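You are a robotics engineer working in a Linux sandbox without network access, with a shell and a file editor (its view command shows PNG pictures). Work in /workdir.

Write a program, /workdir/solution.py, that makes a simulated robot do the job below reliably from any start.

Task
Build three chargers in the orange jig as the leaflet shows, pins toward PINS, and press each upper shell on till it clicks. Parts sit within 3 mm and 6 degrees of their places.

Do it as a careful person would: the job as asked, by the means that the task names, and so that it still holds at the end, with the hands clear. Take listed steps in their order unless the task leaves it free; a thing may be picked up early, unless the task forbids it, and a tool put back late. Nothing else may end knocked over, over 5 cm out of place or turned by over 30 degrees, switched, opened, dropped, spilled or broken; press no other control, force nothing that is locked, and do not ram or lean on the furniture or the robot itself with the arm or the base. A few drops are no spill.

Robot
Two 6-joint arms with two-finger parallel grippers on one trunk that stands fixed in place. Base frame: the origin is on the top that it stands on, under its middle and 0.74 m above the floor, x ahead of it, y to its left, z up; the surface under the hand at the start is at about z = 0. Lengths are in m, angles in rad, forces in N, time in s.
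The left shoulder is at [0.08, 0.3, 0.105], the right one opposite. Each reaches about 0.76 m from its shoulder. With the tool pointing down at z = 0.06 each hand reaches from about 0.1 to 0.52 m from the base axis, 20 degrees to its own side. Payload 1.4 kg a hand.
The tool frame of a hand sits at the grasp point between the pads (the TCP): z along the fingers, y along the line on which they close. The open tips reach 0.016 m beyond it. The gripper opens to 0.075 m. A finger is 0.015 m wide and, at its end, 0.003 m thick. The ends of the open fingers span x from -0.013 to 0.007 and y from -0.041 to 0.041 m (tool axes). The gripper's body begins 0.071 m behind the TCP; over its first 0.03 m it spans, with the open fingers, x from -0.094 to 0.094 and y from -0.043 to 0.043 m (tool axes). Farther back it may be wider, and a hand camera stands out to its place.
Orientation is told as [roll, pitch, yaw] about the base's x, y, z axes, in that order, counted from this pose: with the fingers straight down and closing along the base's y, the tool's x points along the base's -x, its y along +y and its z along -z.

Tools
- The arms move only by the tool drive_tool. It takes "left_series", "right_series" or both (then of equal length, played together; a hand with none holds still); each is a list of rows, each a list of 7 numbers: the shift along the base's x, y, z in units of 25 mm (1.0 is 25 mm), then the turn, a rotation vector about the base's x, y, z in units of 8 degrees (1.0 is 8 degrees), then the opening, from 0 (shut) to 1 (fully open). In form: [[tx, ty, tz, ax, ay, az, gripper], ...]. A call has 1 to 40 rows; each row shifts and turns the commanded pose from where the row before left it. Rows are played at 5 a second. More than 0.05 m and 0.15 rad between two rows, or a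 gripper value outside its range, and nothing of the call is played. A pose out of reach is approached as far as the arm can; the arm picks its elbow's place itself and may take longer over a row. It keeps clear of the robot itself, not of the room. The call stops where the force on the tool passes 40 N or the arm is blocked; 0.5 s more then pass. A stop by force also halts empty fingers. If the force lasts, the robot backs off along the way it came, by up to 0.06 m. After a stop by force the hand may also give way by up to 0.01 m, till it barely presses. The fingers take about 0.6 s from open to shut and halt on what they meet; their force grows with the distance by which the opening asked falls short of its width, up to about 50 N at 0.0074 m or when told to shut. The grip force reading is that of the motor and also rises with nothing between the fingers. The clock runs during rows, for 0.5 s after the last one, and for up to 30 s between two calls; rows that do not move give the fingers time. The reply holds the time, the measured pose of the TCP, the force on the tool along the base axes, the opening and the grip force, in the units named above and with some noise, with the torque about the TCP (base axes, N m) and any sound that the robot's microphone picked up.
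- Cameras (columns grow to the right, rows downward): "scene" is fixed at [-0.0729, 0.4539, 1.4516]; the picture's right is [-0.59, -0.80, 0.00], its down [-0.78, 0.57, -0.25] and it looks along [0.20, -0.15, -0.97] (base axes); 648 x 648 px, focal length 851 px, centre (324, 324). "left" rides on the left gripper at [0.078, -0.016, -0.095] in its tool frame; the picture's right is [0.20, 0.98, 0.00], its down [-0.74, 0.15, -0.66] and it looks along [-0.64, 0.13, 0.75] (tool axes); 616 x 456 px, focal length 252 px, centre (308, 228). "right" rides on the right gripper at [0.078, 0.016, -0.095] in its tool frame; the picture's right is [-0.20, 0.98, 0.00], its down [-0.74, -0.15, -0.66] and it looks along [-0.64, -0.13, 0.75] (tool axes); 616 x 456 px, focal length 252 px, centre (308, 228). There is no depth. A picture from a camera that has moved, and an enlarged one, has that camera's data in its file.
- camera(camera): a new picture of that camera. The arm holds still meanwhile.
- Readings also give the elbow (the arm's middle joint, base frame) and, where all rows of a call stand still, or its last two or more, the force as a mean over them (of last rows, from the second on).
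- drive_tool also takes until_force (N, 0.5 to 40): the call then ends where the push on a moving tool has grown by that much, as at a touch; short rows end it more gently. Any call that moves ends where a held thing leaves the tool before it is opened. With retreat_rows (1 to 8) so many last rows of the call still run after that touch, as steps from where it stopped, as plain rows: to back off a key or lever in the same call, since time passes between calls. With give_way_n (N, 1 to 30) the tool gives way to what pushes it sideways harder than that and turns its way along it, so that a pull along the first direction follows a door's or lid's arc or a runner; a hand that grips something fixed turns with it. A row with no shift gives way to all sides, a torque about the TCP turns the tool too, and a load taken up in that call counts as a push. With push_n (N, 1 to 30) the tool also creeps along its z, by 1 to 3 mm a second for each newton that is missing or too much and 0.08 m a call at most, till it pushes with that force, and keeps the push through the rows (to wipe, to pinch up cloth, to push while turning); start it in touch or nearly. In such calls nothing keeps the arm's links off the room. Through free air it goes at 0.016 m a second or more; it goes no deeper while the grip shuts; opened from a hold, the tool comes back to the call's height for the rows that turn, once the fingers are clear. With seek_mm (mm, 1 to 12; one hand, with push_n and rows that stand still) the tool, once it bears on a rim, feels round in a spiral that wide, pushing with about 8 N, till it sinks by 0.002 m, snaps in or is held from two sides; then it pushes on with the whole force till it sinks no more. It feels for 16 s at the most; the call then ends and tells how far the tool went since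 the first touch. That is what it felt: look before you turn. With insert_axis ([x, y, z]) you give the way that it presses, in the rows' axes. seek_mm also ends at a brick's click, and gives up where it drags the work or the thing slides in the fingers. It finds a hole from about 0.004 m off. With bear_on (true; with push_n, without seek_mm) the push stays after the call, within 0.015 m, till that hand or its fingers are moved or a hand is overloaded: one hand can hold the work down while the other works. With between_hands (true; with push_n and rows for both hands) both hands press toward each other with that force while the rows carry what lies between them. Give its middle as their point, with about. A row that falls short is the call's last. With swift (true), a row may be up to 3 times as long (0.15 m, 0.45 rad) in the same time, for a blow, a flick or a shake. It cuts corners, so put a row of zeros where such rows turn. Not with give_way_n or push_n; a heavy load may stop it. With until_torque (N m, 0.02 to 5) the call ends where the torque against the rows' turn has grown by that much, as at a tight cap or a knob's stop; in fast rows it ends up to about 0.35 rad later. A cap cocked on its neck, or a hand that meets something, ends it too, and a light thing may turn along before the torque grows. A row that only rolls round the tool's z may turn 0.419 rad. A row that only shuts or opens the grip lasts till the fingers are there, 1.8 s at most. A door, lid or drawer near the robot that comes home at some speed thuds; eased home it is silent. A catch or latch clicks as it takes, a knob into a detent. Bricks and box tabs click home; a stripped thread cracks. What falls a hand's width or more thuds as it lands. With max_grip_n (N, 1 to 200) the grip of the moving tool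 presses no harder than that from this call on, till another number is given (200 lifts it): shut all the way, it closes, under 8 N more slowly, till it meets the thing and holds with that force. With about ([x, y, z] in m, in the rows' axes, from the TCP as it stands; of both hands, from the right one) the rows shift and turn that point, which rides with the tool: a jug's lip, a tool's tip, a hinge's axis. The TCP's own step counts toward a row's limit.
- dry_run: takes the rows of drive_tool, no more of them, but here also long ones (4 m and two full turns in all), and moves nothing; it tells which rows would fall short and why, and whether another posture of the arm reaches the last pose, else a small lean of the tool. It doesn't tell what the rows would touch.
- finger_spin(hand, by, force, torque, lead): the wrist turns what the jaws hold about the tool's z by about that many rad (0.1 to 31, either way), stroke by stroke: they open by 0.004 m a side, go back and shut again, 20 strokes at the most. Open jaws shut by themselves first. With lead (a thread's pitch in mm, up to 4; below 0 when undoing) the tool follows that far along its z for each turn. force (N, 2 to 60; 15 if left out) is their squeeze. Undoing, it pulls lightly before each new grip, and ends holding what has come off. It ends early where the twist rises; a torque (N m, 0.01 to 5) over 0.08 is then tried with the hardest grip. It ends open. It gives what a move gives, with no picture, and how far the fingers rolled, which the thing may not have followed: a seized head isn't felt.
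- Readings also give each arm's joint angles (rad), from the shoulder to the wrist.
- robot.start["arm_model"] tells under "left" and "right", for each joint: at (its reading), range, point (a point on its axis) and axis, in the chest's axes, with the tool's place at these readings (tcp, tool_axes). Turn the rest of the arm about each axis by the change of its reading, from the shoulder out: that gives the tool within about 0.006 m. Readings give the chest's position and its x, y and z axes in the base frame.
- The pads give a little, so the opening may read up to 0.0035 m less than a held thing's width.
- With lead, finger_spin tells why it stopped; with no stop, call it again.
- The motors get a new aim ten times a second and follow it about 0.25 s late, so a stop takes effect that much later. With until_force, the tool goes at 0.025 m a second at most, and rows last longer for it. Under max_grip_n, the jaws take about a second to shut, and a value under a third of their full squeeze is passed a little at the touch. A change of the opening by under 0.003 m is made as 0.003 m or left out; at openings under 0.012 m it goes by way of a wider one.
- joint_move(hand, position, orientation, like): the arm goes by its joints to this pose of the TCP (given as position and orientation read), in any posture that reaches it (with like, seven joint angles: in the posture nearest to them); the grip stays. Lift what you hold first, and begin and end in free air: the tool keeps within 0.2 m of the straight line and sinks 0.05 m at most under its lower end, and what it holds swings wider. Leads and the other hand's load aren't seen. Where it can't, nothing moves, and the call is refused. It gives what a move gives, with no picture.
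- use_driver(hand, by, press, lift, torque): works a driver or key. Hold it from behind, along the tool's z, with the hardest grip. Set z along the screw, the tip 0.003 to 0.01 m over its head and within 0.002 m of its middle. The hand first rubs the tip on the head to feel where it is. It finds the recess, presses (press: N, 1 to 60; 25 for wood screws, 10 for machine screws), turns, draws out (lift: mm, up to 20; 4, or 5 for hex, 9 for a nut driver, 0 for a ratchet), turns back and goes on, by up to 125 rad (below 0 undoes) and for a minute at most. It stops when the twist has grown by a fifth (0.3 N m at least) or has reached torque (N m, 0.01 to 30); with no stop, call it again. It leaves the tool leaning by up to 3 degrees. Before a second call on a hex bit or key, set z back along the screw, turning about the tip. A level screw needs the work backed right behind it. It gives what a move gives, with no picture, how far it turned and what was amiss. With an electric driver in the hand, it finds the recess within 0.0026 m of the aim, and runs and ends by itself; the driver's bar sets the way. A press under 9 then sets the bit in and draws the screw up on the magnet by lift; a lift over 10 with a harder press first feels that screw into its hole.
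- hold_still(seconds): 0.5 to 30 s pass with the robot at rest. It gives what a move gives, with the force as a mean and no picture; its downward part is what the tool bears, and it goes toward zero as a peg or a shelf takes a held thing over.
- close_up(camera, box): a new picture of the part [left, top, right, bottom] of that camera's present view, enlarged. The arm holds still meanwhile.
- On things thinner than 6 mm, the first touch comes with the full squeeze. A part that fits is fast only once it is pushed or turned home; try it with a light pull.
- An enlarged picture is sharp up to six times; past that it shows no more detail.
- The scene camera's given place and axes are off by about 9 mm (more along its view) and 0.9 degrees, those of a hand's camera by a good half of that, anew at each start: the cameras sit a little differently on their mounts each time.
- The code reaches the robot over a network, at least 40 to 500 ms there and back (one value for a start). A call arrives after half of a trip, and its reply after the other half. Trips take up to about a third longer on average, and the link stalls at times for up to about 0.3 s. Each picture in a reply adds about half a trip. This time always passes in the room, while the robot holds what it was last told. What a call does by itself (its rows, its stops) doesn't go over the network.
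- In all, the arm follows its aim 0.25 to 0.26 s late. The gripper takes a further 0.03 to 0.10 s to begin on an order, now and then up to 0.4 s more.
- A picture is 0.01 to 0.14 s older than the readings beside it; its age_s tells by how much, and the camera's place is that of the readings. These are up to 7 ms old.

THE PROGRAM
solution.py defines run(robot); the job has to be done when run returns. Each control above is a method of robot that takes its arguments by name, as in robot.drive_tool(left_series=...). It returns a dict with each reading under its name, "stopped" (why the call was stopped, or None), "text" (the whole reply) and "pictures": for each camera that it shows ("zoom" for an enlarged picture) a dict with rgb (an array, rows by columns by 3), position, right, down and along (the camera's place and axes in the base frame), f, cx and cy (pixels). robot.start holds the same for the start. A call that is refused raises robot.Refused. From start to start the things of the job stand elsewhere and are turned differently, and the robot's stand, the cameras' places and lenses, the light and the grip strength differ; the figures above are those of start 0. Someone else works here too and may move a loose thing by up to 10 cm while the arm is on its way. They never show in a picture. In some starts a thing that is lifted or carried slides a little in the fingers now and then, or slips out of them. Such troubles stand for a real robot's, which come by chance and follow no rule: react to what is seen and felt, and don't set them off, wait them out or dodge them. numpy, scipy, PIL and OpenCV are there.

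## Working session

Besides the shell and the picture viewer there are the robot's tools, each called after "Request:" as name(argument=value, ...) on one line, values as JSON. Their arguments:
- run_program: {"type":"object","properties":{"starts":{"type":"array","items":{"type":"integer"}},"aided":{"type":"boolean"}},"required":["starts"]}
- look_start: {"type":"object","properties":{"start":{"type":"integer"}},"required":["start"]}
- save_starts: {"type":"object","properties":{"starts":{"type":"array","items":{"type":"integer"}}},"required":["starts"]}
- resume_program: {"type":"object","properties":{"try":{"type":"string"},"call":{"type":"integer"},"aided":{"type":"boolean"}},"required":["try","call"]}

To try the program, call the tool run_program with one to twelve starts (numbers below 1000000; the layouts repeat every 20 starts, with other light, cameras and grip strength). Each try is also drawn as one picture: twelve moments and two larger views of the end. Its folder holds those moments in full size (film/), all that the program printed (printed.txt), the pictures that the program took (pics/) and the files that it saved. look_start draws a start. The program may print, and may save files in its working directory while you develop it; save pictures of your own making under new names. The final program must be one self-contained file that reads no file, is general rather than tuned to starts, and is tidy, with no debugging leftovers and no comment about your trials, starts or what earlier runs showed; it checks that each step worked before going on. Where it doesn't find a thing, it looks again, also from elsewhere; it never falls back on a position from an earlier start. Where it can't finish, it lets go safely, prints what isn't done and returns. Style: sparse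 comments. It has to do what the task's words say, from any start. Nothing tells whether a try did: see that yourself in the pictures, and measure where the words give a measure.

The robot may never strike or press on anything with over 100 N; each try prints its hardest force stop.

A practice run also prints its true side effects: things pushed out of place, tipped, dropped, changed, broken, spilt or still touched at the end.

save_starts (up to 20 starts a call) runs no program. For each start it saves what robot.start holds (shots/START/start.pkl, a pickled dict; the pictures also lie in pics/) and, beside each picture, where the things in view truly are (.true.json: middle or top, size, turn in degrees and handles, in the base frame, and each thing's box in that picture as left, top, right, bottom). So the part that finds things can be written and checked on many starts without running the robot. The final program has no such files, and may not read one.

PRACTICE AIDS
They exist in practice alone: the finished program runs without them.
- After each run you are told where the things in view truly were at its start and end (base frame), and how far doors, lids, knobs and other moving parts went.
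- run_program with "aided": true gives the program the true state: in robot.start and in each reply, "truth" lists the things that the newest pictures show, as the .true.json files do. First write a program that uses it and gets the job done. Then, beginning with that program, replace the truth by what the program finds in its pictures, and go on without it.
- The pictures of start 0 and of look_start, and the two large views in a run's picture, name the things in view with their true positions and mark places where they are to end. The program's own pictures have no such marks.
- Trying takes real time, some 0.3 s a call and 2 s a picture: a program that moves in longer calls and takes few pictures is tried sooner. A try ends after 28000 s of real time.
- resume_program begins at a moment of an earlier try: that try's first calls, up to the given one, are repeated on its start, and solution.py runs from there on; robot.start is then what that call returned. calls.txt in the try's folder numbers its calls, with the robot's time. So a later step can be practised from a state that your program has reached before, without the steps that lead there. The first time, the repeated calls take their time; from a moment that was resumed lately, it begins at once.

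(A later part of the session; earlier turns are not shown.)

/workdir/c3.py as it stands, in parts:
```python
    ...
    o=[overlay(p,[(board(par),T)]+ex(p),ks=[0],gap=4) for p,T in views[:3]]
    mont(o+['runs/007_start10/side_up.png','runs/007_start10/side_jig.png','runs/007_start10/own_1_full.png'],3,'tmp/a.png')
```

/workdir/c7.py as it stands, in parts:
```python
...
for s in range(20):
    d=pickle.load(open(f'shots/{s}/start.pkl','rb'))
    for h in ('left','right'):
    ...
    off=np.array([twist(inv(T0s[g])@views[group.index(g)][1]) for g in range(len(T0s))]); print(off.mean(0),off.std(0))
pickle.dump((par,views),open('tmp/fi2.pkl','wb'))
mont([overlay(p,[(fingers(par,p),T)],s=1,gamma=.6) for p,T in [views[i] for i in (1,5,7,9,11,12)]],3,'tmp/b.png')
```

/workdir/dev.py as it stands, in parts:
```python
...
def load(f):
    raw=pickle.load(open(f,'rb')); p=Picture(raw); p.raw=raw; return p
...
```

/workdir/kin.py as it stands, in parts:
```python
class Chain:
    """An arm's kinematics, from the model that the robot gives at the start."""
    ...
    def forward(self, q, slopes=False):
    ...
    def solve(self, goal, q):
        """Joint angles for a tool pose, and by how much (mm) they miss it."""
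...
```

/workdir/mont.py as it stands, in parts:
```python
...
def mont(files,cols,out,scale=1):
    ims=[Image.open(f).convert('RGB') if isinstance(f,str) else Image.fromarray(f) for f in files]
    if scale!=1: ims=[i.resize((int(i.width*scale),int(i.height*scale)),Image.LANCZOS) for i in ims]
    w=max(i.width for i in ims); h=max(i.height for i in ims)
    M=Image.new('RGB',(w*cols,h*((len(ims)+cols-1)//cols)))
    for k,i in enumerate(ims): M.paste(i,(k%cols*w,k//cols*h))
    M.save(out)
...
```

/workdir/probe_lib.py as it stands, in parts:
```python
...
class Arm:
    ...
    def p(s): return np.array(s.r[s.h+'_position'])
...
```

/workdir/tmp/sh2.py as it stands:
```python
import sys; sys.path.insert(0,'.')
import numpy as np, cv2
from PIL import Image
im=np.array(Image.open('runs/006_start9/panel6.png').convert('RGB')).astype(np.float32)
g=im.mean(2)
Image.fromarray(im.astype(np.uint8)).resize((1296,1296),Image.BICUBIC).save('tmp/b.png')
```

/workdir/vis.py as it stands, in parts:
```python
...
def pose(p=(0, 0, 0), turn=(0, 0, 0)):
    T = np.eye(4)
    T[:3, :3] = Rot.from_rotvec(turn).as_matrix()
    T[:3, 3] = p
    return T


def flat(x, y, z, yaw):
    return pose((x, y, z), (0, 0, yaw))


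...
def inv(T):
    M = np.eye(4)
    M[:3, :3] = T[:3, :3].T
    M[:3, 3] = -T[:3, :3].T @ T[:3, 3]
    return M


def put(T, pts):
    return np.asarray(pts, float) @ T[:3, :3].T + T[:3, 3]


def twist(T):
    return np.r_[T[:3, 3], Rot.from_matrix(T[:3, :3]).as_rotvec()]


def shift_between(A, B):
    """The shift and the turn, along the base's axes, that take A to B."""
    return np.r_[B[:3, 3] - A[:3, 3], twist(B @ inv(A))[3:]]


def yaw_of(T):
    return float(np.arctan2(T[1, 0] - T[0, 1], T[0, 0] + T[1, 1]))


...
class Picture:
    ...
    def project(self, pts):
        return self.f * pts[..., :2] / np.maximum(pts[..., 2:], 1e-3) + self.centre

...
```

View /workdir/tmp/b.png

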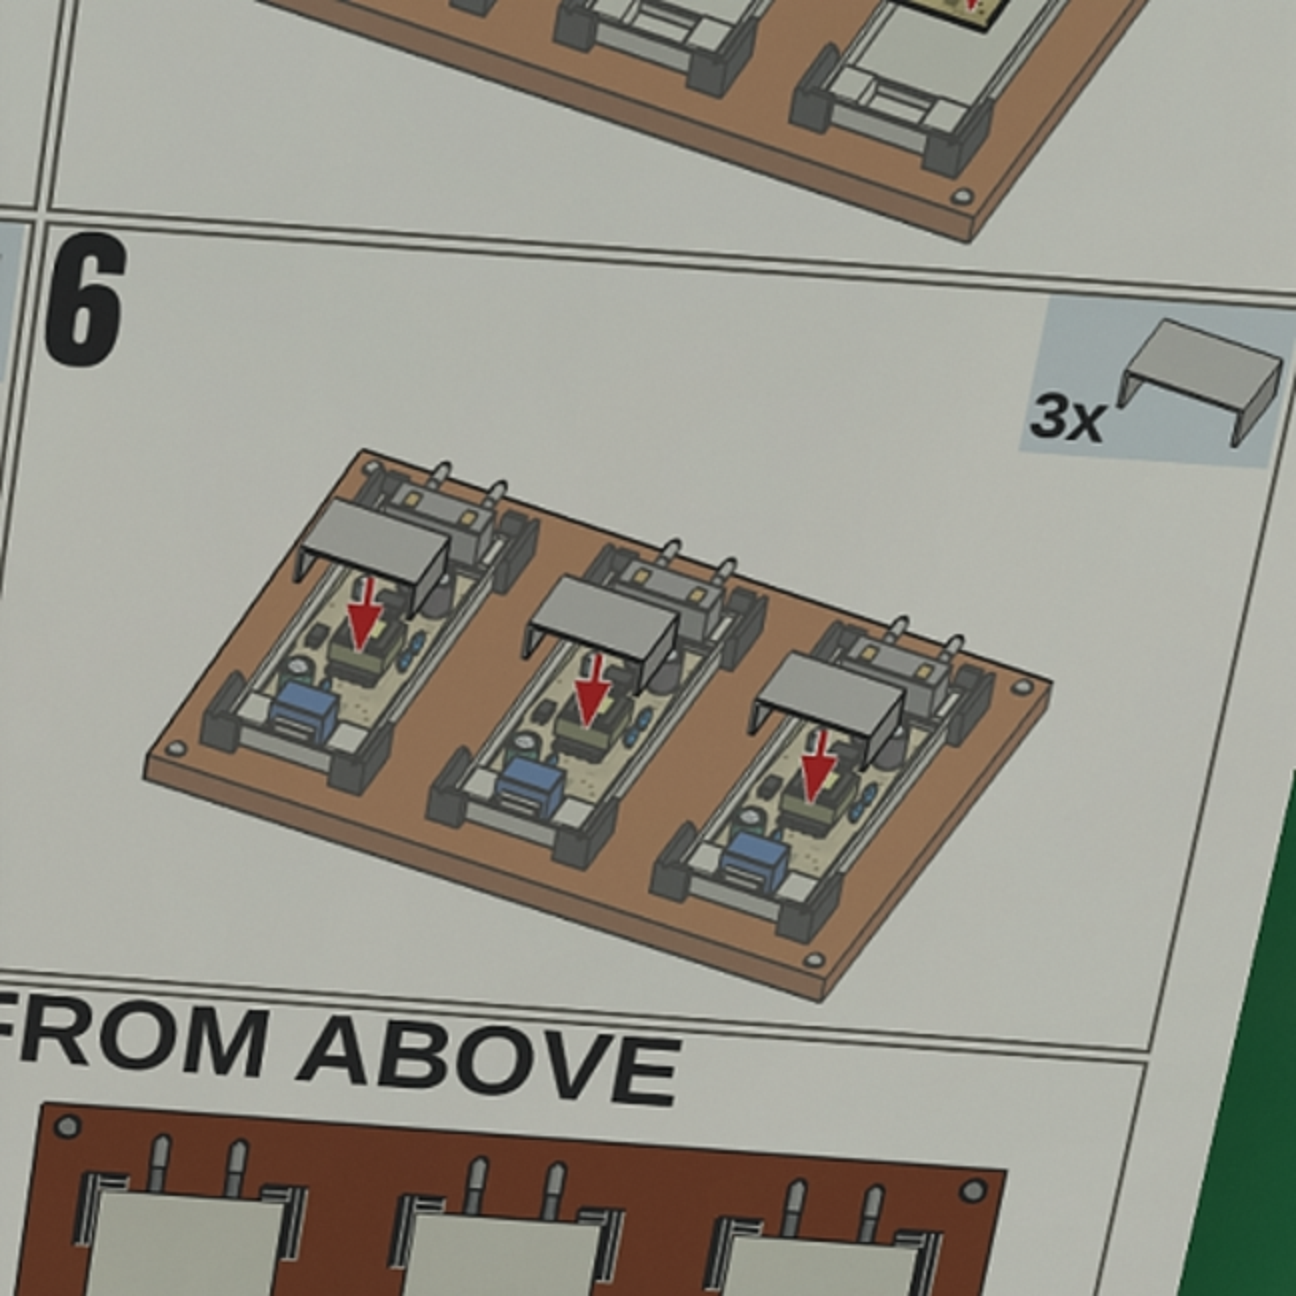

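```bash
cd /workdir && cat >> tmp/sh2.py <<'E'
from scipy.ndimage import map_coordinates, label, center_of_mass
def line(a,b):
    a=(np.array(a)+.5)/2-.5; b=(np.array(b)+.5)/2-.5; d=(b-a)/np.linalg.norm(b-a); n=np.array([-d[1],d[0]]); P=[]
    for t in np.linspace(.08,.92,60):
        o=np.arange(-3,3.01,.1); p=a+t*(b-a)+o[:,None]*n; v=map_coordinates(g,p.T[::-1],order=3); w=np.clip((v.max()+v.min())/2-v,0,None); P.append(a+t*(b-a)+n*(o@w/w.sum()))
    P=np.array(P); c=P.mean(0); n=np.linalg.svd(P-c)[2][1]; print('rms',np.std((P-c)@n)); return np.r_[n,-n@c]
L,R,T,B=line((47,222),(3,575)),line((1290,370),(1151,1048)),line((150,229),(1000,287)),line((10,970),(700,1017))
x=lambda a,b:(lambda v:v[:2]/v[2])(np.cross(a,b))
H=cv2.getPerspectiveTransform(np.float32([x(L,T),x(R,T),x(R,B),x(L,B)]),np.float32([[0,0],[2400,0],[2400,1700],[0,1700]]))
r=cv2.warpPerspective(im,H,(2400,1700),flags=cv2.INTER_CUBIC)
Image.fromarray(np.clip(r*1.3,0,255).astype(np.uint8)[400:,250:2150]).save('tmp/b.png')
def cents(m,lo):
    l,n=label(m); return np.array(sorted([center_of_mass(l==i)[::-1]+((l==i).sum(),) for i in range(1,n+1) if (l==i).sum()>lo]))
R_,G_,B_=r.transpose(2,0,1)
print('red',cents((R_-G_>60),500)); print('blue',cents((B_-R_>35)&(G_>95),1500)); print('gold',cents((R_-B_>45)&(G_>125),150))
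print('grey',cents((abs(R_-B_)<14)&(G_>120)&(G_<165),9000))
E
python tmp/sh2.py
```

```text
rms 0.0444844513621104
rms 0.1243457379044585
rms 0.0719939326242292
rms 0.0636036548842782
red [[ 713.09099099  819.11621622 4440.        ]
 [1177.33945578  956.37709751 4410.        ]
 [1640.22532094 1093.12284197 4518.        ]]
blue [[ 626.17205998 1014.32728229 3801.        ]
 [1089.35619703 1150.81408898 3776.        ]
 [1553.03456281 1287.50296621 3877.        ]]
gold [[ 734.89221557  844.58682635  167.        ]
 [ 883.07792208  583.00649351  154.        ]
 [1201.14423077  978.94711538  208.        ]
 [1662.16233766 1116.75974026  154.        ]
 [1697.88387097  822.97419355  155.        ]]
grey [[  712.02666066   648.46126694 26631.        ]
 [  794.52375889   113.81467245 12227.        ]
 [ 1175.68926596   785.14936604 26579.        ]
 [ 1224.47109827  1057.86306827 12802.        ]
 [ 1638.96577861   921.69013133 26650.        ]
 [ 1675.75418381  1401.63648834 10935.        ]
 [ 2087.96026398    90.80516079 28639.        ]
 [ 2222.62641682   136.72923466 28497.        ]]
```

```bash
cd /workdir && cat >> tmp/sh2.py <<'E'
m=(R_-B_>30)&(G_>118)&(R_>150); c=cents(m,250); print('gold2',c[c[:,2]<900])
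m=(R_-B_>36)&(G_>112)&(R_>145); c=cents(m,200); print('gold3',c[c[:,2]<900])
E
python tmp/sh2.py | tail -32
```

```text
 [ 739.6044905   845.38169257  579.        ]
 [ 770.86124402  549.6937799   209.        ]
 [ 871.81481481  522.24074074  216.        ]
 [ 883.29357798  583.18348624  218.        ]
 [1005.1838565   562.01345291  223.        ]
 [1149.0042735   603.93589744  234.        ]
 [1158.9833795   922.56232687  361.        ]
 [1190.9757085   908.93927126  247.        ]
 [1201.25436047  984.6119186   688.        ]
 [1233.76076555  686.20095694  209.        ]
 [1347.20930233  719.90697674  215.        ]
 [1422.99190283  685.58704453  247.        ]
 [1473.73127753  699.63876652  227.        ]
 [1529.86632391 1000.07712082  389.        ]
 [1612.98522167  741.01477833  203.        ]
 [1620.55897436 1065.01025641  390.        ]
 [1652.27480916 1043.09923664  262.        ]
 [1665.60530973 1119.72035398  565.        ]
 [1679.48821549  761.84511785  594.        ]
 [1697.8377193   823.09210526  228.        ]
 [1732.74305556 1554.19791667  288.        ]
 [1791.25847458 1235.8940678   236.        ]
 [1810.13839286  856.71428571  224.        ]
 [1845.05722892 1115.51204819  332.        ]
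 [1866.36742424 1264.82954545  264.        ]
 [1874.94620253 1143.07278481  316.        ]
 [1880.40336134 1048.05042017  595.        ]
 [1916.225058   1152.02552204  862.        ]
 [1926.77224199  998.39145907  281.        ]
 [1942.29831933 1085.82773109  238.        ]
 [1970.57701711 1030.48410758  409.        ]
 [1974.06374502  883.29880478  251.        ]]
```

View /workdir/tmp/b.png

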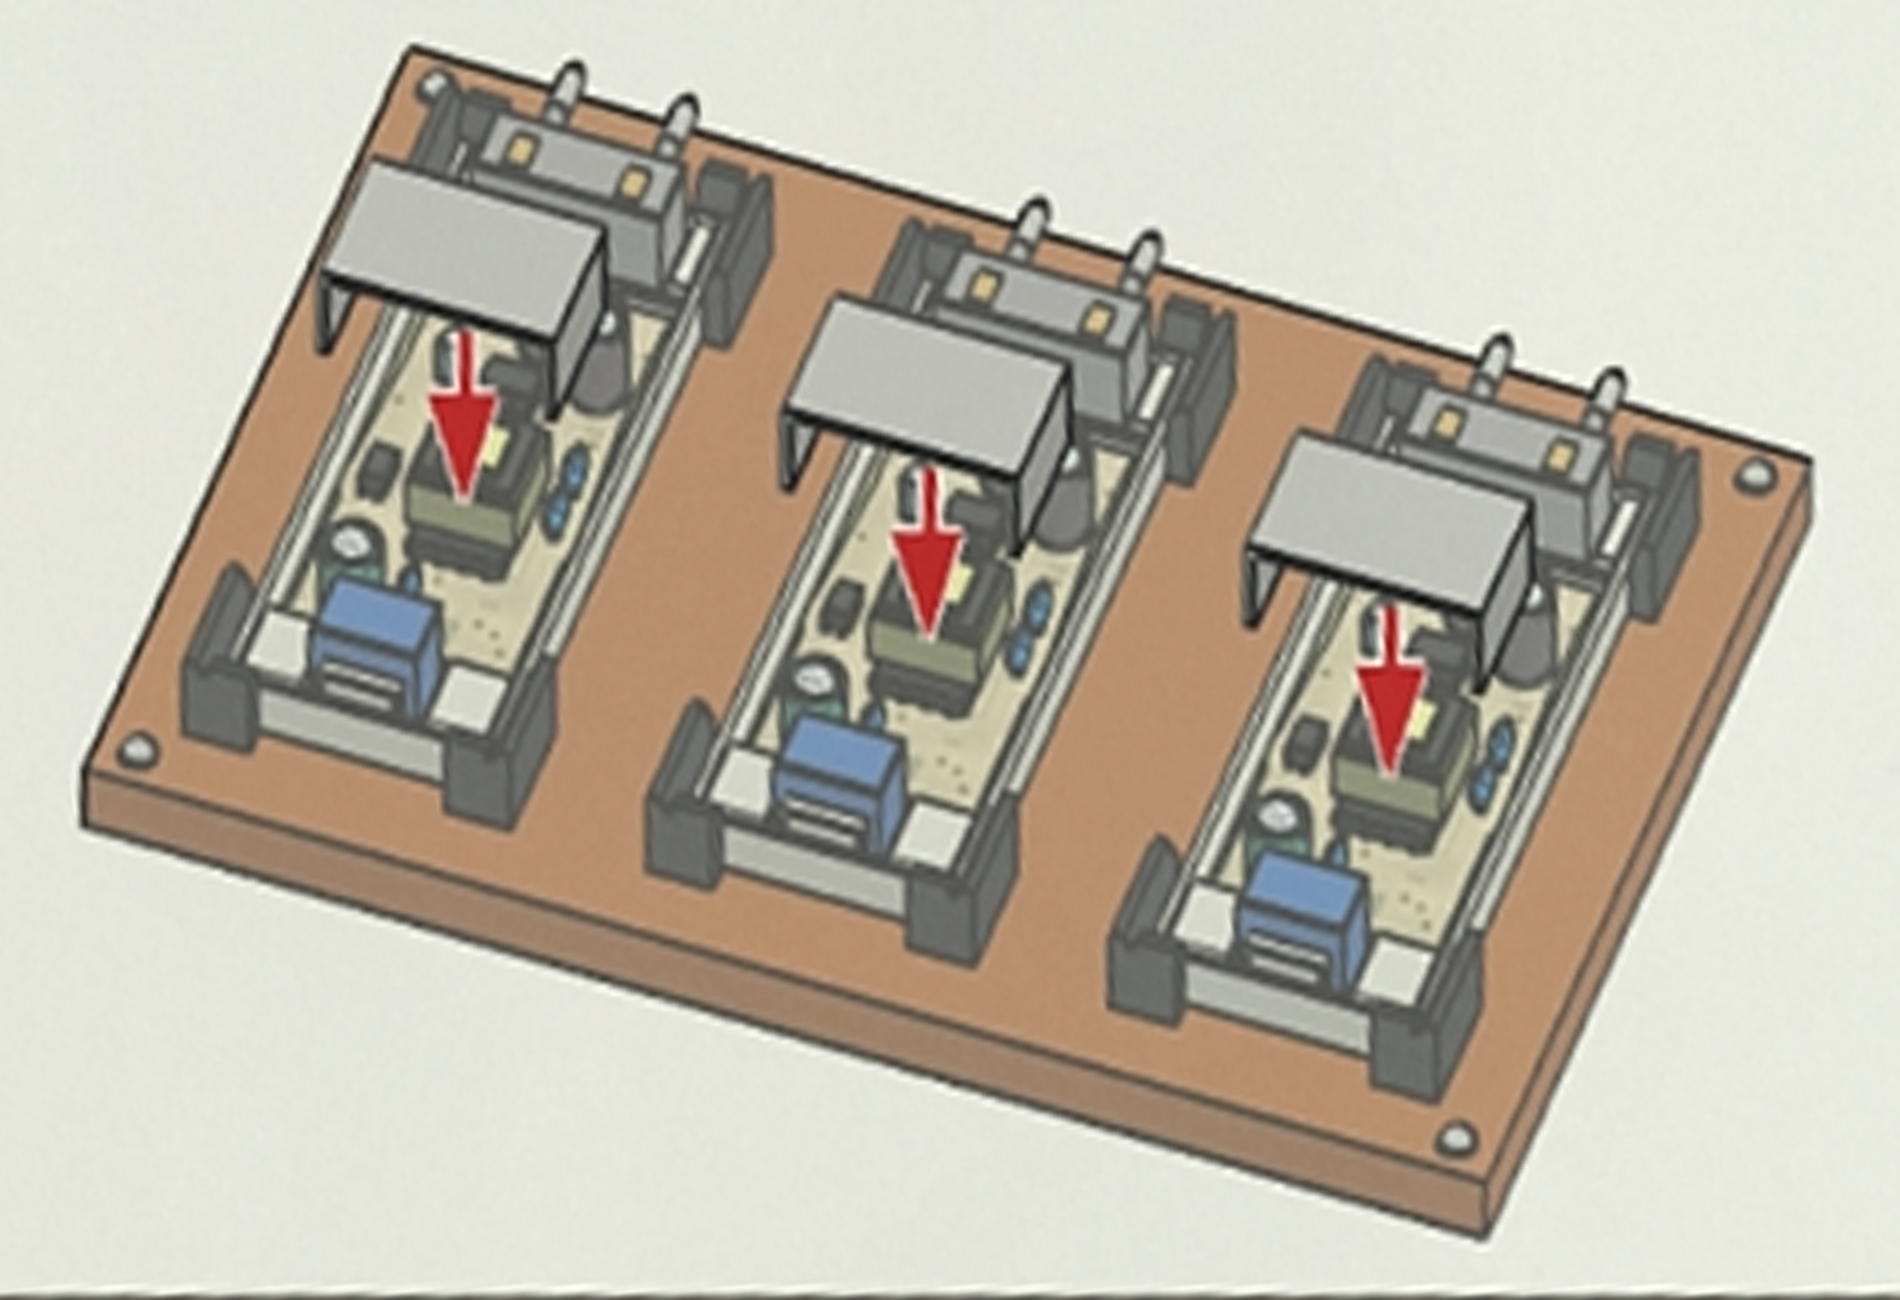

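```bash
cd /workdir && cat c5.py c6.py; sed -n '/^def run/,$p' runs/008_start10/solution.py; cat runs/008_start10/printed.txt | head -20; head -c 1500 runs/008_start10/calls.txt
```

```text
from calib import *
exec(open('kin.py').read())
import c_jig,c4
par=dict(PX=72,PY=117.9,PZ=12,t=4,h=15.8,cw=1.6,ch=3,pitch=78,iy=23.5,ix=56,sx0=40,sx1=60,ey0=16.5,ey1=23.5)
import re
src=open('c_jig.py').read().replace('bevel=0.5','bevel=(1,0)'); ns={}; exec(src.split("par=dict")[0],ns)
S=ns['make'](par).solids; S[0]=Solid(box((-72,77.8),(-117.9,117.9),(-12,0)),(200,100,50),(200,100,50),bevel=(1,1)); S=Shape(S)
D='runs/008_start10/'; data=pickle.load(open(D+'data.pkl','rb'))
st=pickle.load(open('shots/10/start.pkl','rb')); ch=Chain(st['arm_model']['left'],pose(np.array(st['chest position'])*1000))
def tool(r):
    T=pose(np.array(r['left_position'])*1000); T[:3,:3]=Rot.from_euler('xyz',r['left_orientation']).as_matrix()@np.diag([-1,1,-1]); return T
J=pose((310,34,10),(-.056,-.019,.029)); out=[]
fp,fv=pickle.load(open('tmp/fi.pkl','rb')); M=fv[9][1]
def meas(name,search):
    global J
    p=load(D+name+'.pkl'); p.hand='left'; ex=[(c4.fingers(fp,p),M)]; T=inv(p.told)@J
    if search: T,s=coarse(p,S,T,ang=.08,zs=(.95,1,1.05),extra=ex)
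    T,sh=fit1(p,S,T,(8,4,2,2) if search else (4,2,2),extra=ex); J=p.told@T
    return p,T,sh
for i,(q,r,pic) in enumerate(data):
    qm=ch.solve(tool(r),q)[0]; row=dict(q=q,qm=qm,r=r,ja=np.array(r['left_joint angles'])[ch.JOINTS])
    if pic: p,T,sh=meas(pic,i==0); row.update(T=T,told=p.told,sh=sh)
    out.append(row)
G=[]
for k in range(12):
    p,T,sh=meas(f'g{k}',True); G.append(dict(T=T,told=p.told,sh=sh,r=p.raw['reading'])); print(k,sh,twist(J))
pickle.dump((out,G),open('tmp/id.pkl','wb'))
np.set_printoptions(precision=1,suppress=True,linewidth=200)
q0=out[0]['qm']; Tt0=tool(out[0]['r']); A0=inv(out[0]['T'])@M; 
for o in out[:41]:
    true=Tt0@inv(A0)@inv(o['T'])@M; qt=ch.solve(true,o['qm'])[0]
    print((o['q']-out[0]['q'])*1000,'e',(o['q']-o['qm'])*1000,'true-read',(qt-o['qm'])*1000,shift_between(tool(o['r']),true)[:3])
from calib import *
exec(open('kin.py').read())
out,G=pickle.load(open('tmp/id.pkl','rb'))
st=pickle.load(open('shots/10/start.pkl','rb')); ch=Chain(st['arm_model']['left'],pose(np.array(st['chest position'])*1000))
E=np.array([o['q']-o['qm'] for o in out]); Q=np.array([o['q'] for o in out]); QM=np.array([o['qm'] for o in out])
tau=[]
for o in out:
    T,J=ch.forward(o['qm'],True); tau.append(J[:3].T@np.array(o['r']['left_force'])/1000+J[3:].T@np.array(o['r']['left_torque']))
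tau=np.array(tau)
for j in range(6):
    a=np.polyfit(E[:,j],tau[:,j],1); print(j,'K',a,'res',np.std(tau[:,j]-np.polyval(a,E[:,j])),'ja diff',np.mean([o['ja'][j]-o['qm'][j] for o in out])*1e3,np.std([o['ja'][j]-o['qm'][j] for o in out])*1e3)
np.set_printoptions(precision=0,suppress=True,linewidth=220)
for j in range(6):
    pre=(Q[1:,j]-QM[:-1,j])*1e3; post=E[1:,j]*1e3; i=np.argsort(pre)
    print(j,'pre ',' '.join(f'{v:3.0f}' for v in pre[i][::2])); print(j,'post',' '.join(f'{v:3.0f}' for v in post[i][::2]))
def run(robot):
    L=Arm(robot,'left'); R=Arm(robot,'right'); rng=np.random.default_rng(1)
    for A,y in ((L,.3),(R,-.3)):
        A.go([.2,y+np.sign(y)*0.2,.12],[0,0,np.sign(y)*1.2],extra=0) if A is R else A.go([.34,.03,.08],[0,0,0],extra=0)
        for k,g in enumerate([1,.6,.3,.12]):
            A.go(A.cp,A.cR.as_euler('xyz'),g=g,extra=4); A.pic(f'f{A.h}_{k}_full'); A.pic(f'f{A.h}_{k}_z',box=[185,150,431,332])
    ch=Chain(robot.start['arm_model']['left'],pose(np.array(robot.start['chest position'])*1000))
    def tool(p,R): 
        T=pose(np.array(p)*1000); T[:3,:3]=R.as_matrix()@R0; return T
    L.go([.31,.04,.07],[0,0,0],g=1,extra=3)
    q=ch.solve(tool(L.cp,L.cR),ch.rest)[0]; data=[]
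    def jgo(q,pic=None,extra=1):
        T=ch.forward(q); L.go(T[:3,3]/1000,Rot.from_matrix(T[:3,:3]@R0).as_euler('xyz'),extra=extra)
        data.append((q.copy(),{k:v for k,v in L.r.items() if k!='pictures'},pic)); pickle.dump(data,open('data.pkl','wb'))
        if pic: L.pic(pic)
    jgo(q,'s0'); n=1
    amp=np.array([.002,.003,.003,.005,.005,.005])
    for d in [1]*7+[-1]*10+[1]*8:
        q=q+d*amp*[1,1,-1,1,1,1]; jgo(q,f's{n}'); n+=1
    for i in range(70):
        q0=data[0][0]; q=q+rng.normal(size=6)*amp*2.5-0.25*(q-q0); jgo(q,f's{n}' if i<15 else None,extra=1 if i<45 else 0); n+=1
    for k,(p,r) in enumerate([([.25,.1,.06],[0,0,0]),([.36,.1,.06],[0,0,0]),([.36,-.03,.06],[0,0,0]),([.26,-.03,.06],[0,0,0]),([.3,.03,.14],[0,0,0]),([.3,.03,.06],[0,0,.6]),([.3,.03,.06],[0,0,-.6]),([.3,.03,.06],[0,0,-1.4]),([.3,.03,.06],[0,-.35,0]),([.3,.03,.06],[.3,0,0]),([.33,.03,.06],[0,.25,0]),([.31,.04,.07],[0,0,0])]):
        L.go(p,r); L.pic(f'g{k}')
1 2.2 s drive_tool
2 3.9 s drive_tool
3 4.1 s camera
4 4.5 s close_up
5 6.7 s drive_tool
6 6.9 s camera
7 7.4 s close_up
8 9.5 s drive_tool
9 9.7 s camera
10 10.2 s close_up
11 12.3 s drive_tool
12 12.5 s camera
13 13.0 s close_up
14 16.2 s drive_tool
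15 17.9 s drive_tool
16 18.0 s camera
17 18.6 s close_up
18 20.7 s drive_tool
19 20.9 s camera
20 21.4 s close_up
21 23.5 s drive_tool
22 23.7 s camera
23 24.2 s close_up
24 26.4 s drive_tool
25 26.5 s camera
26 27.0 s close_up
27 28.8 s drive_tool
28 29.9 s drive_tool
29 30.1 s camera
30 31.4 s drive_tool
31 31.6 s camera
32 33.0 s drive_tool
33 33.2 s camera
34 34.5 s drive_tool
35 34.7 s camera
36 36.0 s drive_tool
37 36.2 s camera
38 37.6 s drive_tool
39 37.8 s camera
40 39.2 s drive_tool
41 39.4 s camera
42 40.8 s drive_tool
43 41.0 s camera
44 42.5 s drive_tool
45 42.7 s camera
46 44.0 s drive_tool
47 44.2 s camera
48 45.5 s drive_tool
49 45.7 s camera
50 47.1 s drive_tool
51 47.2 s camera
52 48.6 s drive_tool
53 48.8 s camera
54 50.1 s drive_tool
55 50.3 s camera
56 51.6 s drive_tool
57 51.8 s camera
58 53.1 s drive_tool
59 53.3 s camera
60 54.8 s drive_tool
61 55.0 s camera
62 56.3 s drive_tool
63 56.5 s camera
64 57.9 s drive_tool
65 58.1 s camera
66 59.4 s drive_tool
67 59.6 s camera
68 61.0 s drive_tool
69 61.1 s camera
70 62.5 s drive_tool
71 62.7 s camera
72 64.0 s drive_tool
73 64.2 s camera
74 65.6 s drive_tool
75 65.8 s camera
76 67.1 s drive_tool
77 67.3 s camera
78 68.6 s drive_tool
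79 68.8 s camera
80 70.2 s d
```

```bash
cd /workdir && cat > c8.py <<'E'
from calib import *
from scipy.optimize import least_squares
exec(open('kin.py').read())
out,G=pickle.load(open('tmp/id.pkl','rb'))
st=pickle.load(open('shots/10/start.pkl','rb')); ch=Chain(st['arm_model']['left'],pose(np.array(st['chest position'])*1000))
def tool(r):
    T=pose(np.array(r['left_position'])*1000); T[:3,:3]=Rot.from_euler('xyz',r['left_orientation']).as_matrix()@np.diag([-1,1,-1]); return T
fp,fv=pickle.load(open('tmp/fi2.pkl','rb')); M=fv[0][1]
for g in G:
    g['tool']=tool(g['r']); g['q']=ch.solve(g['tool'],np.array(g['r']['left_joint angles'])[ch.JOINTS])[0]; g['M0']=inv(g['told'])@g['tool']
    print(g['sh'],g['q'],twist(g['told']@g['T']), twist(g['tool']@inv(M)@g['T']))
print(twist(inv(G[0]['M0'])@M))
def grav(q):
    T,J=ch.forward(q,True); c=put(T,[0,0,-110]); Jc=J[:3]+np.cross(J[3:].T,c-T[:3,3]).T
    return -Jc[2]/300
def res(x,use):
    x=x*use
    J=flat(310+x[0],34+x[1],12,x[2]); r=[]
    for g in G:
        cam=pose((0,0,x[3]))@ch.forward(g['q']+x[4:10]+x[16:22]*grav(g['q']))@pose(x[10:13],x[13:16])@inv(g['M0'])
        a=J@inv(g['T'])@M; b=cam@M
        r.append(shift_between(b,a)*[1,1,1,200,200,200])
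    return np.array(r)
sig=np.r_[100,100,1,3,[.03]*6,[5]*3,[.02]*3,[.03]*6]
for name,use in dict(mount=[1]*4+[0]*6+[1]*6+[0]*6,joint=[1]*4+[1]*6+[0]*6+[0]*6,both=[1]*16+[0]*6,all=[1]*22).items():
    use=np.array(use); r=least_squares(lambda x:np.r_[res(x,use).ravel(),x/sig],np.zeros(22),x_scale=sig)
    print(name,r.x*use); print('  rms',res(r.x,use).std(0))
print(res(r.x,use))
E
python c8.py
```

```text
(0.9398148148148148, 216) [0.715 0.183 1.887 1.082 1.572 0.712] [309.371  36.675  13.085  -0.057  -0.012   0.029] [303.291  43.213  15.964  -0.05    0.003   0.033]
(0.967032967032967, 182) [0.529 0.494 1.45  1.191 1.574 0.525] [310.983  35.888  10.486  -0.054  -0.018   0.027] [304.685  42.117  14.872  -0.047  -0.002   0.03 ]
(0.9769585253456221, 217) [0.768 0.887 0.795 1.452 1.571 0.769] [305.158  33.303   5.814  -0.059  -0.006   0.026] [298.212  39.235  11.271  -0.051   0.009   0.03 ]
(0.9575119723595307, 240) [0.931 0.568 1.371 1.215 1.569 0.931] [303.266  34.844   7.393  -0.062  -0.002   0.027] [296.919  41.002  11.517  -0.056   0.012   0.032]
(0.9205430248074505, 227) [0.762 0.493 1.172 1.493 1.571 0.767] [307.251  32.388   9.723  -0.057  -0.012   0.03 ] [300.493  38.94   13.812  -0.051   0.002   0.035]
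(0.955994648331958, 287) [0.733 0.416 1.585 1.153 1.572 1.326] [310.497  39.138  10.277  -0.051  -0.014   0.03 ] [302.239  41.211  14.201  -0.054   0.001   0.035]
(0.930780167120355, 288) [0.816 0.527 1.406 1.208 1.571 0.226] [301.08   33.036   8.425  -0.064  -0.001   0.024] [298.283  41.192  12.829  -0.048   0.009   0.027]
(0.9371731475329118, 242) [ 0.897  0.525  1.421  1.201  1.569 -0.492] [294.851  35.09    7.912  -0.067   0.013   0.025] [298.496  41.939  12.263  -0.051   0.008   0.028]
(0.9537950753351415, 375) [0.874 0.284 1.755 0.885 1.83  0.84 ] [307.672  33.48   11.595  -0.066  -0.008   0.017] [300.379  39.22   14.432  -0.061   0.006   0.023]
(0.5606098988091197, 291) [0.849 0.694 1.172 1.492 1.777 0.862] [307.613  39.008   4.939  -0.055   0.008   0.041] [301.338  43.878  10.629  -0.048   0.021   0.051]
(0.9224140430790615, 297) [0.657 0.785 1.046 1.503 1.425 0.641] [305.552  36.125   7.738  -0.051  -0.008   0.036] [299.806  41.808  13.278  -0.043   0.009   0.037]
(0.9419519335621, 313) [0.721 0.496 1.433 1.222 1.563 0.721] [306.683  34.343   9.957  -0.057  -0.011   0.026] [300.651  40.066  14.358  -0.051   0.002   0.029]
[-5.65  -6.086  3.966  0.006 -0.015  0.003]
mount [-8.444 11.282  0.01  -2.216 -0.    -0.    -0.    -0.     0.    -0.     5.045  7.09  -4.8   -0.053  0.012  0.018  0.     0.     0.     0.     0.     0.   ]
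  rms [1.208 1.158 1.134 2.352 3.288 1.306]
joint [-8.542 18.705  0.     2.187  0.    -0.006  0.013  0.038  0.039 -0.027  0.     0.     0.     0.     0.     0.     0.     0.     0.     0.     0.     0.   ]
  rms [2.975 1.507 0.77  0.795 1.458 0.564]
both [-9.483 20.659  0.013 -0.389  0.     0.004  0.014  0.018  0.04  -0.012  4.541  5.775 -6.957 -0.004  0.008  0.001  0.     0.     0.     0.     0.     0.   ]
  rms [1.006 0.769 0.584 0.602 1.09  0.641]
all [-8.992 20.2    0.013  0.472  0.     0.009 -0.002  0.024  0.042 -0.012  4.618  5.423 -5.73  -0.003  0.009  0.002 -0.    -0.002  0.015  0.022 -0.008 -0.005]
  rms [1.142 0.657 0.594 0.458 0.889 0.626]
[[-0.592 -0.431  0.112 -0.276  0.249 -0.273]
 [-0.222 -0.839  1.402 -0.623 -0.443 -0.029]
 [ 0.657  1.2    0.252  0.216 -0.139  0.265]
 [ 0.984  0.921 -1.052  0.932  0.581  0.12 ]
 [ 0.003 -0.371 -0.31  -0.169  0.859 -0.39 ]
 [ 0.128 -0.198  0.381 -0.63   0.472 -0.385]
 [ 0.726  0.32  -0.104  0.457  0.151  0.802]
 [-0.196  0.014 -0.849  0.607 -0.223  0.625]
 [ 0.757  0.28   0.147  0.197  0.757 -0.094]
 [-3.414 -1.123  0.257 -0.157 -2.583 -1.75 ]
 [ 0.161 -0.311 -0.067 -0.228 -0.73  -0.047]
 [ 1.008  0.536 -0.117 -0.136  0.329  0.418]]
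```

```bash
cd /workdir && cat > c9.py <<'E'
from calib import *
import json,glob
ims=[]; L={}
for s in range(20):
    d=pickle.load(open(f'shots/{s}/start.pkl','rb')); p=Picture(d['pictures']['scene'])
    tr={}
    for f in glob.glob(f'shots/{s}/**/*.true.json',recursive=True):
        j=json.load(open(f)); j=j if isinstance(j,list) else j.get('things',j)
        for t in j: tr[(t['name'],round(t['centre'][0],3),round(t['centre'][1],3))]=t
    xs=np.arange(750,-50,-3.); ys=np.arange(800,-600,-3.); X,Y=np.meshgrid(xs,ys,indexing='ij')
    uv=p.project(put(inv(p.told),np.stack([X,Y,X*0+8],-1))); im=cv2.remap(p.rgb,uv.astype(np.float32),None,1)
    f=im.astype(float); o=(f[...,0]>1.4*f[...,1])&(f[...,0]>1.6*f[...,2])&(f[...,0]>50); g=(f[...,1]>1.3*f[...,0])
    m=(o*1.-g).astype(np.float32); best=(-1e9,)
    for a in np.arange(-30,31,2):
        u,v=np.meshgrid(-np.arange(-50,51)*3.,-np.arange(-50,51)*3.,indexing='ij'); c,sn=np.cos(np.radians(a)),np.sin(np.radians(a))
        k=((abs(u*c+v*sn)<75)&(abs(-u*sn+v*c)<118)).astype(np.float32); r=cv2.filter2D(m,-1,k); r[(Y>450)|(Y<-300)|(X>420)]=-1e9
        i=np.unravel_index(r.argmax(),r.shape); best=max(best,(r[i],X[i]-3,Y[i],a))
    L[s]=dict(jig=best[1:],parts=list(tr.values())); print(s,best,len(tr))
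    im=im.copy(); T=flat(best[1],best[2],0,np.radians(best[3])); q=put(T,[(78,118,0),(78,-118,0),(-72,-118,0),(-72,118,0)])
    cv2.polylines(im,[np.int32(np.c_[(800-q[:,1])/3,(750-q[:,0])/3])],True,(255,255,0)); cv2.putText(im,str(s),(2,20),0,.7,(255,255,0),2); ims.append(im)
pickle.dump(L,open('tmp/layouts.pkl','wb')); mont(ims,4,'tmp/a.png')
E
python c9.py
```

```text
0 (np.float32(1661.0), np.float64(309.0), np.float64(242.0), np.int64(0)) 16
1 (np.float32(3226.0), np.float64(294.0), np.float64(248.0), np.int64(2)) 16
2 (np.float32(3380.0), np.float64(318.0), np.float64(230.0), np.int64(-2)) 16
3 (np.float32(3366.0), np.float64(285.0), np.float64(248.0), np.int64(0)) 16
4 (np.float32(3313.0), np.float64(318.0), np.float64(89.0), np.int64(-2)) 16
5 (np.float32(3316.0), np.float64(306.0), np.float64(-58.0), np.int64(2)) 16
6 (np.float32(3318.0), np.float64(303.0), np.float64(254.0), np.int64(2)) 16
7 (np.float32(3504.0), np.float64(297.0), np.float64(44.0), np.int64(0)) 16
8 (np.float32(1985.0), np.float64(300.0), np.float64(131.0), np.int64(-2)) 16
9 (np.float32(3533.0), np.float64(318.0), np.float64(41.0), np.int64(-2)) 16
10 (np.float32(2376.0), np.float64(306.0), np.float64(41.0), np.int64(-2)) 16
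11 (np.float32(1920.0), np.float64(327.0), np.float64(251.0), np.int64(0)) 16
12 (np.float32(1803.0), np.float64(303.0), np.float64(-70.0), np.int64(-2)) 16
13 (np.float32(3525.0), np.float64(294.0), np.float64(59.0), np.int64(0)) 16
14 (np.float32(3399.0), np.float64(315.0), np.float64(131.0), np.int64(0)) 16
15 (np.float32(3354.0), np.float64(303.0), np.float64(242.0), np.int64(2)) 16
16 (np.float32(3250.0), np.float64(276.0), np.float64(245.0), np.int64(-2)) 16
17 (np.float32(3406.0), np.float64(309.0), np.float64(101.0), np.int64(0)) 16
18 (np.float32(3562.0), np.float64(309.0), np.float64(23.0), np.int64(-2)) 16
19 (np.float32(3248.0), np.float64(312.0), np.float64(-34.0), np.int64(2)) 16
```

View /workdir/tmp/a.png

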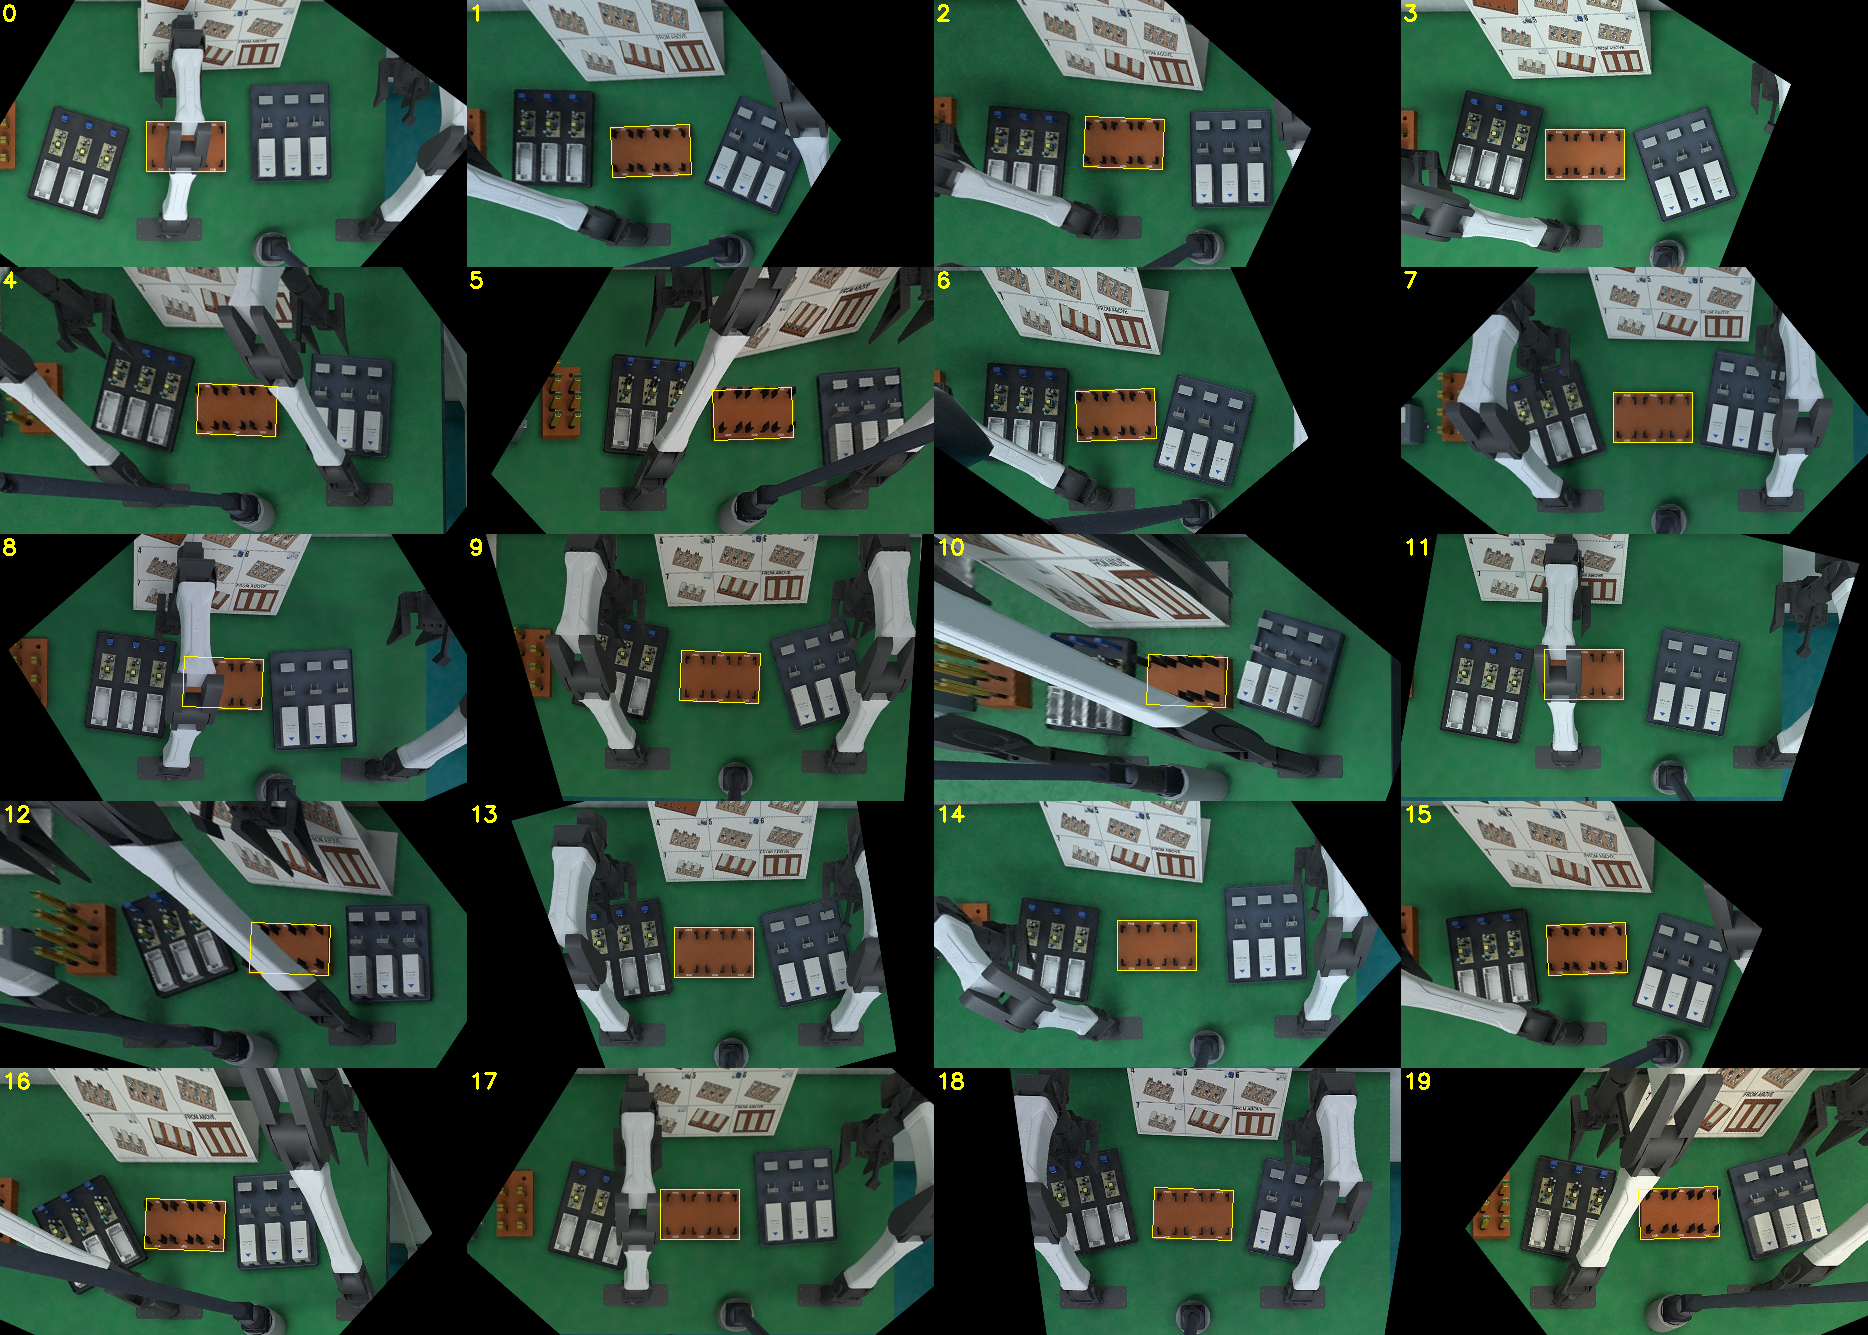

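```bash
cd /workdir && cat > c10.py <<'E'
from calib import *
exec(open('kin.py').read())
L=pickle.load(open('tmp/layouts.pkl','rb'))
import json,glob
def tool(p,yaw,pitch): return flat(*p,yaw)@pose(turn=(0,-pitch,0))@pose(turn=(0,np.pi,0))
def ok(ch,T):
    base=ch.points[0]; d=T[:3,3]-base; az=np.arctan2(d[1],d[0])
    q0=np.array([-az,.5,1.3,1.3,1.57,0]); 
    for dz,dr in((0,12),(60,0)):
        q,m=ch.solve(pose((dr*np.cos(az),dr*np.sin(az),dz))@T,q0); q0=q
        if m>.5: return False
    return True
X={'lower shell':0,'charger board':-8,'pin block':46.6,'port block':-46.6,'heat shield':-7,'upper shell':0}
for s in range(20):
    d=pickle.load(open(f'shots/{s}/start.pkl','rb')); ch={h:Chain(d['arm_model'][h],pose(np.array(d['chest position'])*1000)) for h in('left','right')}
    if s==0: print(ch['left'].low,ch['left'].high,ch['left'].rest,ch['left'].axes,ch['left'].points)
    J=flat(*L[s]['jig'][:2],12,np.radians(L[s]['jig'][2])); P=L[s]['parts']; out=[]
    def need(h,p,yaw):
        for a in (0,10,20,30,40):
            if ok(ch[h],tool(p,yaw,np.radians(a))): return str(a//10)
        return '-'
    def pos(t): return np.array(t['centre'][:2])*1000
    by={k:[t for t in P if t['name']==k] for k in X}
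    tl=by['charger board']; tr=by['heat shield']
    def grid(ts,offs):
        yaw=np.radians(np.mean([t['yaw'] for t in ts])+90); c=np.mean([pos(t) for t in ts],0); F=flat(*c,0,yaw)
        return {k:[(put(F,(o,y,15)),yaw) for y in(76,0,-76)] for k,o in offs.items()}
    assert len(tl)==3 and len(tr)==3,(s,len(tl),len(tr))
    G={**grid(tl,{'lower shell':-118,'charger board':-8,'port block':70}),**grid(tr,{'upper shell':-170,'pin block':-75.5,'heat shield':0})}
    for k in X:
        out.append(k[:5]+' '+'/'.join(''.join(need(h,p,y) for p,y in G[k])+'>'+''.join(need(h,put(J,(X[k],y,15)),yaw_of(J)) for y in(78,0,-78)) for h in ch))
    print(f'{s:2d}',' | '.join(out))
E
python c10.py
```

```text
[-2.583 -1.536  0.035 -1.536  0.035 -2.059] [3.019 2.059 3.054 1.536 3.107 2.059] [0.008 0.441 1.345 1.37  1.564 0.007] [[ 0.     0.    -1.   ]
 [ 0.008  1.     0.   ]
 [ 0.008  1.     0.   ]
 [ 0.008  1.     0.   ]
 [ 1.    -0.008 -0.014]
 [ 0.014  0.006  1.   ]] [[ 59.9 300.   64. ]
 [ 79.9 299.8 104.9]
 [192.6 298.9 343.7]
 [444.7 296.8 350.1]
 [483.2 296.5 275.5]
 [443.2 296.6 240.8]]
 0 lower 000>000/--->--4 | charg 000>000/--->--4 | pin b 013>000/000>--4 | port  100>000/--->--3 | heat  13->000/210>--4 | upper 002>000/000>--4
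 1 lower 000>000/--->--4 | charg 100>000/--->--3 | pin b 012>000/000>--4 | port  211>000/--->--3 | heat  223>000/000>--3 | upper 000>000/000>--4
 2 lower 000>000/--->--3 | charg 000>000/--->--3 | pin b 002>000/000>--4 | port  100>000/--->--3 | heat  013>000/000>--3 | upper 001>000/000>--3
 3 lower 000>000/--->--4 | charg 000>000/--->--3 | pin b 002>000/000>--4 | port  200>000/--->--3 | heat  003>000/100>--4 | upper 00->000/000>--4
 4 lower 000>000/--->410 | charg 000>000/--->410 | pin b --->000/000>-20 | port  000>000/--->400 | heat  --->000/000>410 | upper 4-->000/000>410
 5 lower 000>003/--->000 | charg 000>002/--->000 | pin b --->013/000>000 | port  000>002/--->000 | heat  --->002/000>000 | upper --->003/000>000
 6 lower 000>000/--->--4 | charg 000>000/--->--4 | pin b 000>000/000>--- | port  100>000/--->--3 | heat  012>000/100>--4 | upper 000>000/000>--4
 7 lower 000>000/--->200 | charg 000>000/--->200 | pin b 4-->000/000>310 | port  000>000/--->100 | heat  --->000/000>200 | upper 24->000/000>200
 8 lower 000>000/--->-20 | charg 000>000/--->-20 | pin b 01->000/000>-31 | port  000>000/--->-20 | heat  02->000/000>-20 | upper 00->000/000>-20
 9 lower 000>000/--->200 | charg 000>000/--->200 | pin b --->001/000>310 | port  000>000/--->100 | heat  --->000/000>200 | upper --->000/000>200
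10 lower 000>000/--->200 | charg 000>000/--->200 | pin b 4-->001/000>310 | port  000>000/--->100 | heat  --->000/000>200 | upper 3-->000/000>200
11 lower 000>000/--->--4 | charg 000>000/--->--4 | pin b 012>000/000>--- | port  000>000/--->--4 | heat  124>000/000>--4 | upper 001>000/000>--4
12 lower 000>013/-31>000 | charg 000>003/--4>000 | pin b --->014/000>000 | port  000>002/--->000 | heat  --->003/000>000 | upper --->013/000>000
13 lower 000>000/--->200 | charg 000>000/--->200 | pin b 4-->000/000>310 | port  000>000/--->200 | heat  --->000/000>200 | upper --->000/000>200
14 lower 000>000/--->-20 | charg 000>000/--->-20 | pin b 2-->000/000>-31 | port  000>000/--->-20 | heat  3-->000/000>-20 | upper 04->000/000>-20
15 lower 000>000/--->--3 | charg 000>000/--->--3 | pin b 001>000/000>--4 | port  100>000/--->--3 | heat  012>000/000>--3 | upper 000>000/000>--3
16 lower 000>000/--->--3 | charg 000>000/--->--3 | pin b 002>000/100>--4 | port  100>000/--->--3 | heat  013>000/210>--3 | upper 000>000/000>--3
17 lower 000>000/--->410 | charg 000>000/--->410 | pin b 3-->000/000>-21 | port  000>000/--->410 | heat  4-->000/000>410 | upper 1-->000/000>410
18 lower 000>000/--4>100 | charg 000>000/--->100 | pin b --->001/000>200 | port  000>000/--->100 | heat  --->000/000>100 | upper 4-->000/000>100
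19 lower 000>002/--->000 | charg 000>002/--->000 | pin b --->013/000>100 | port  000>001/--->000 | heat  --->002/000>000 | upper --->002/000>000
```

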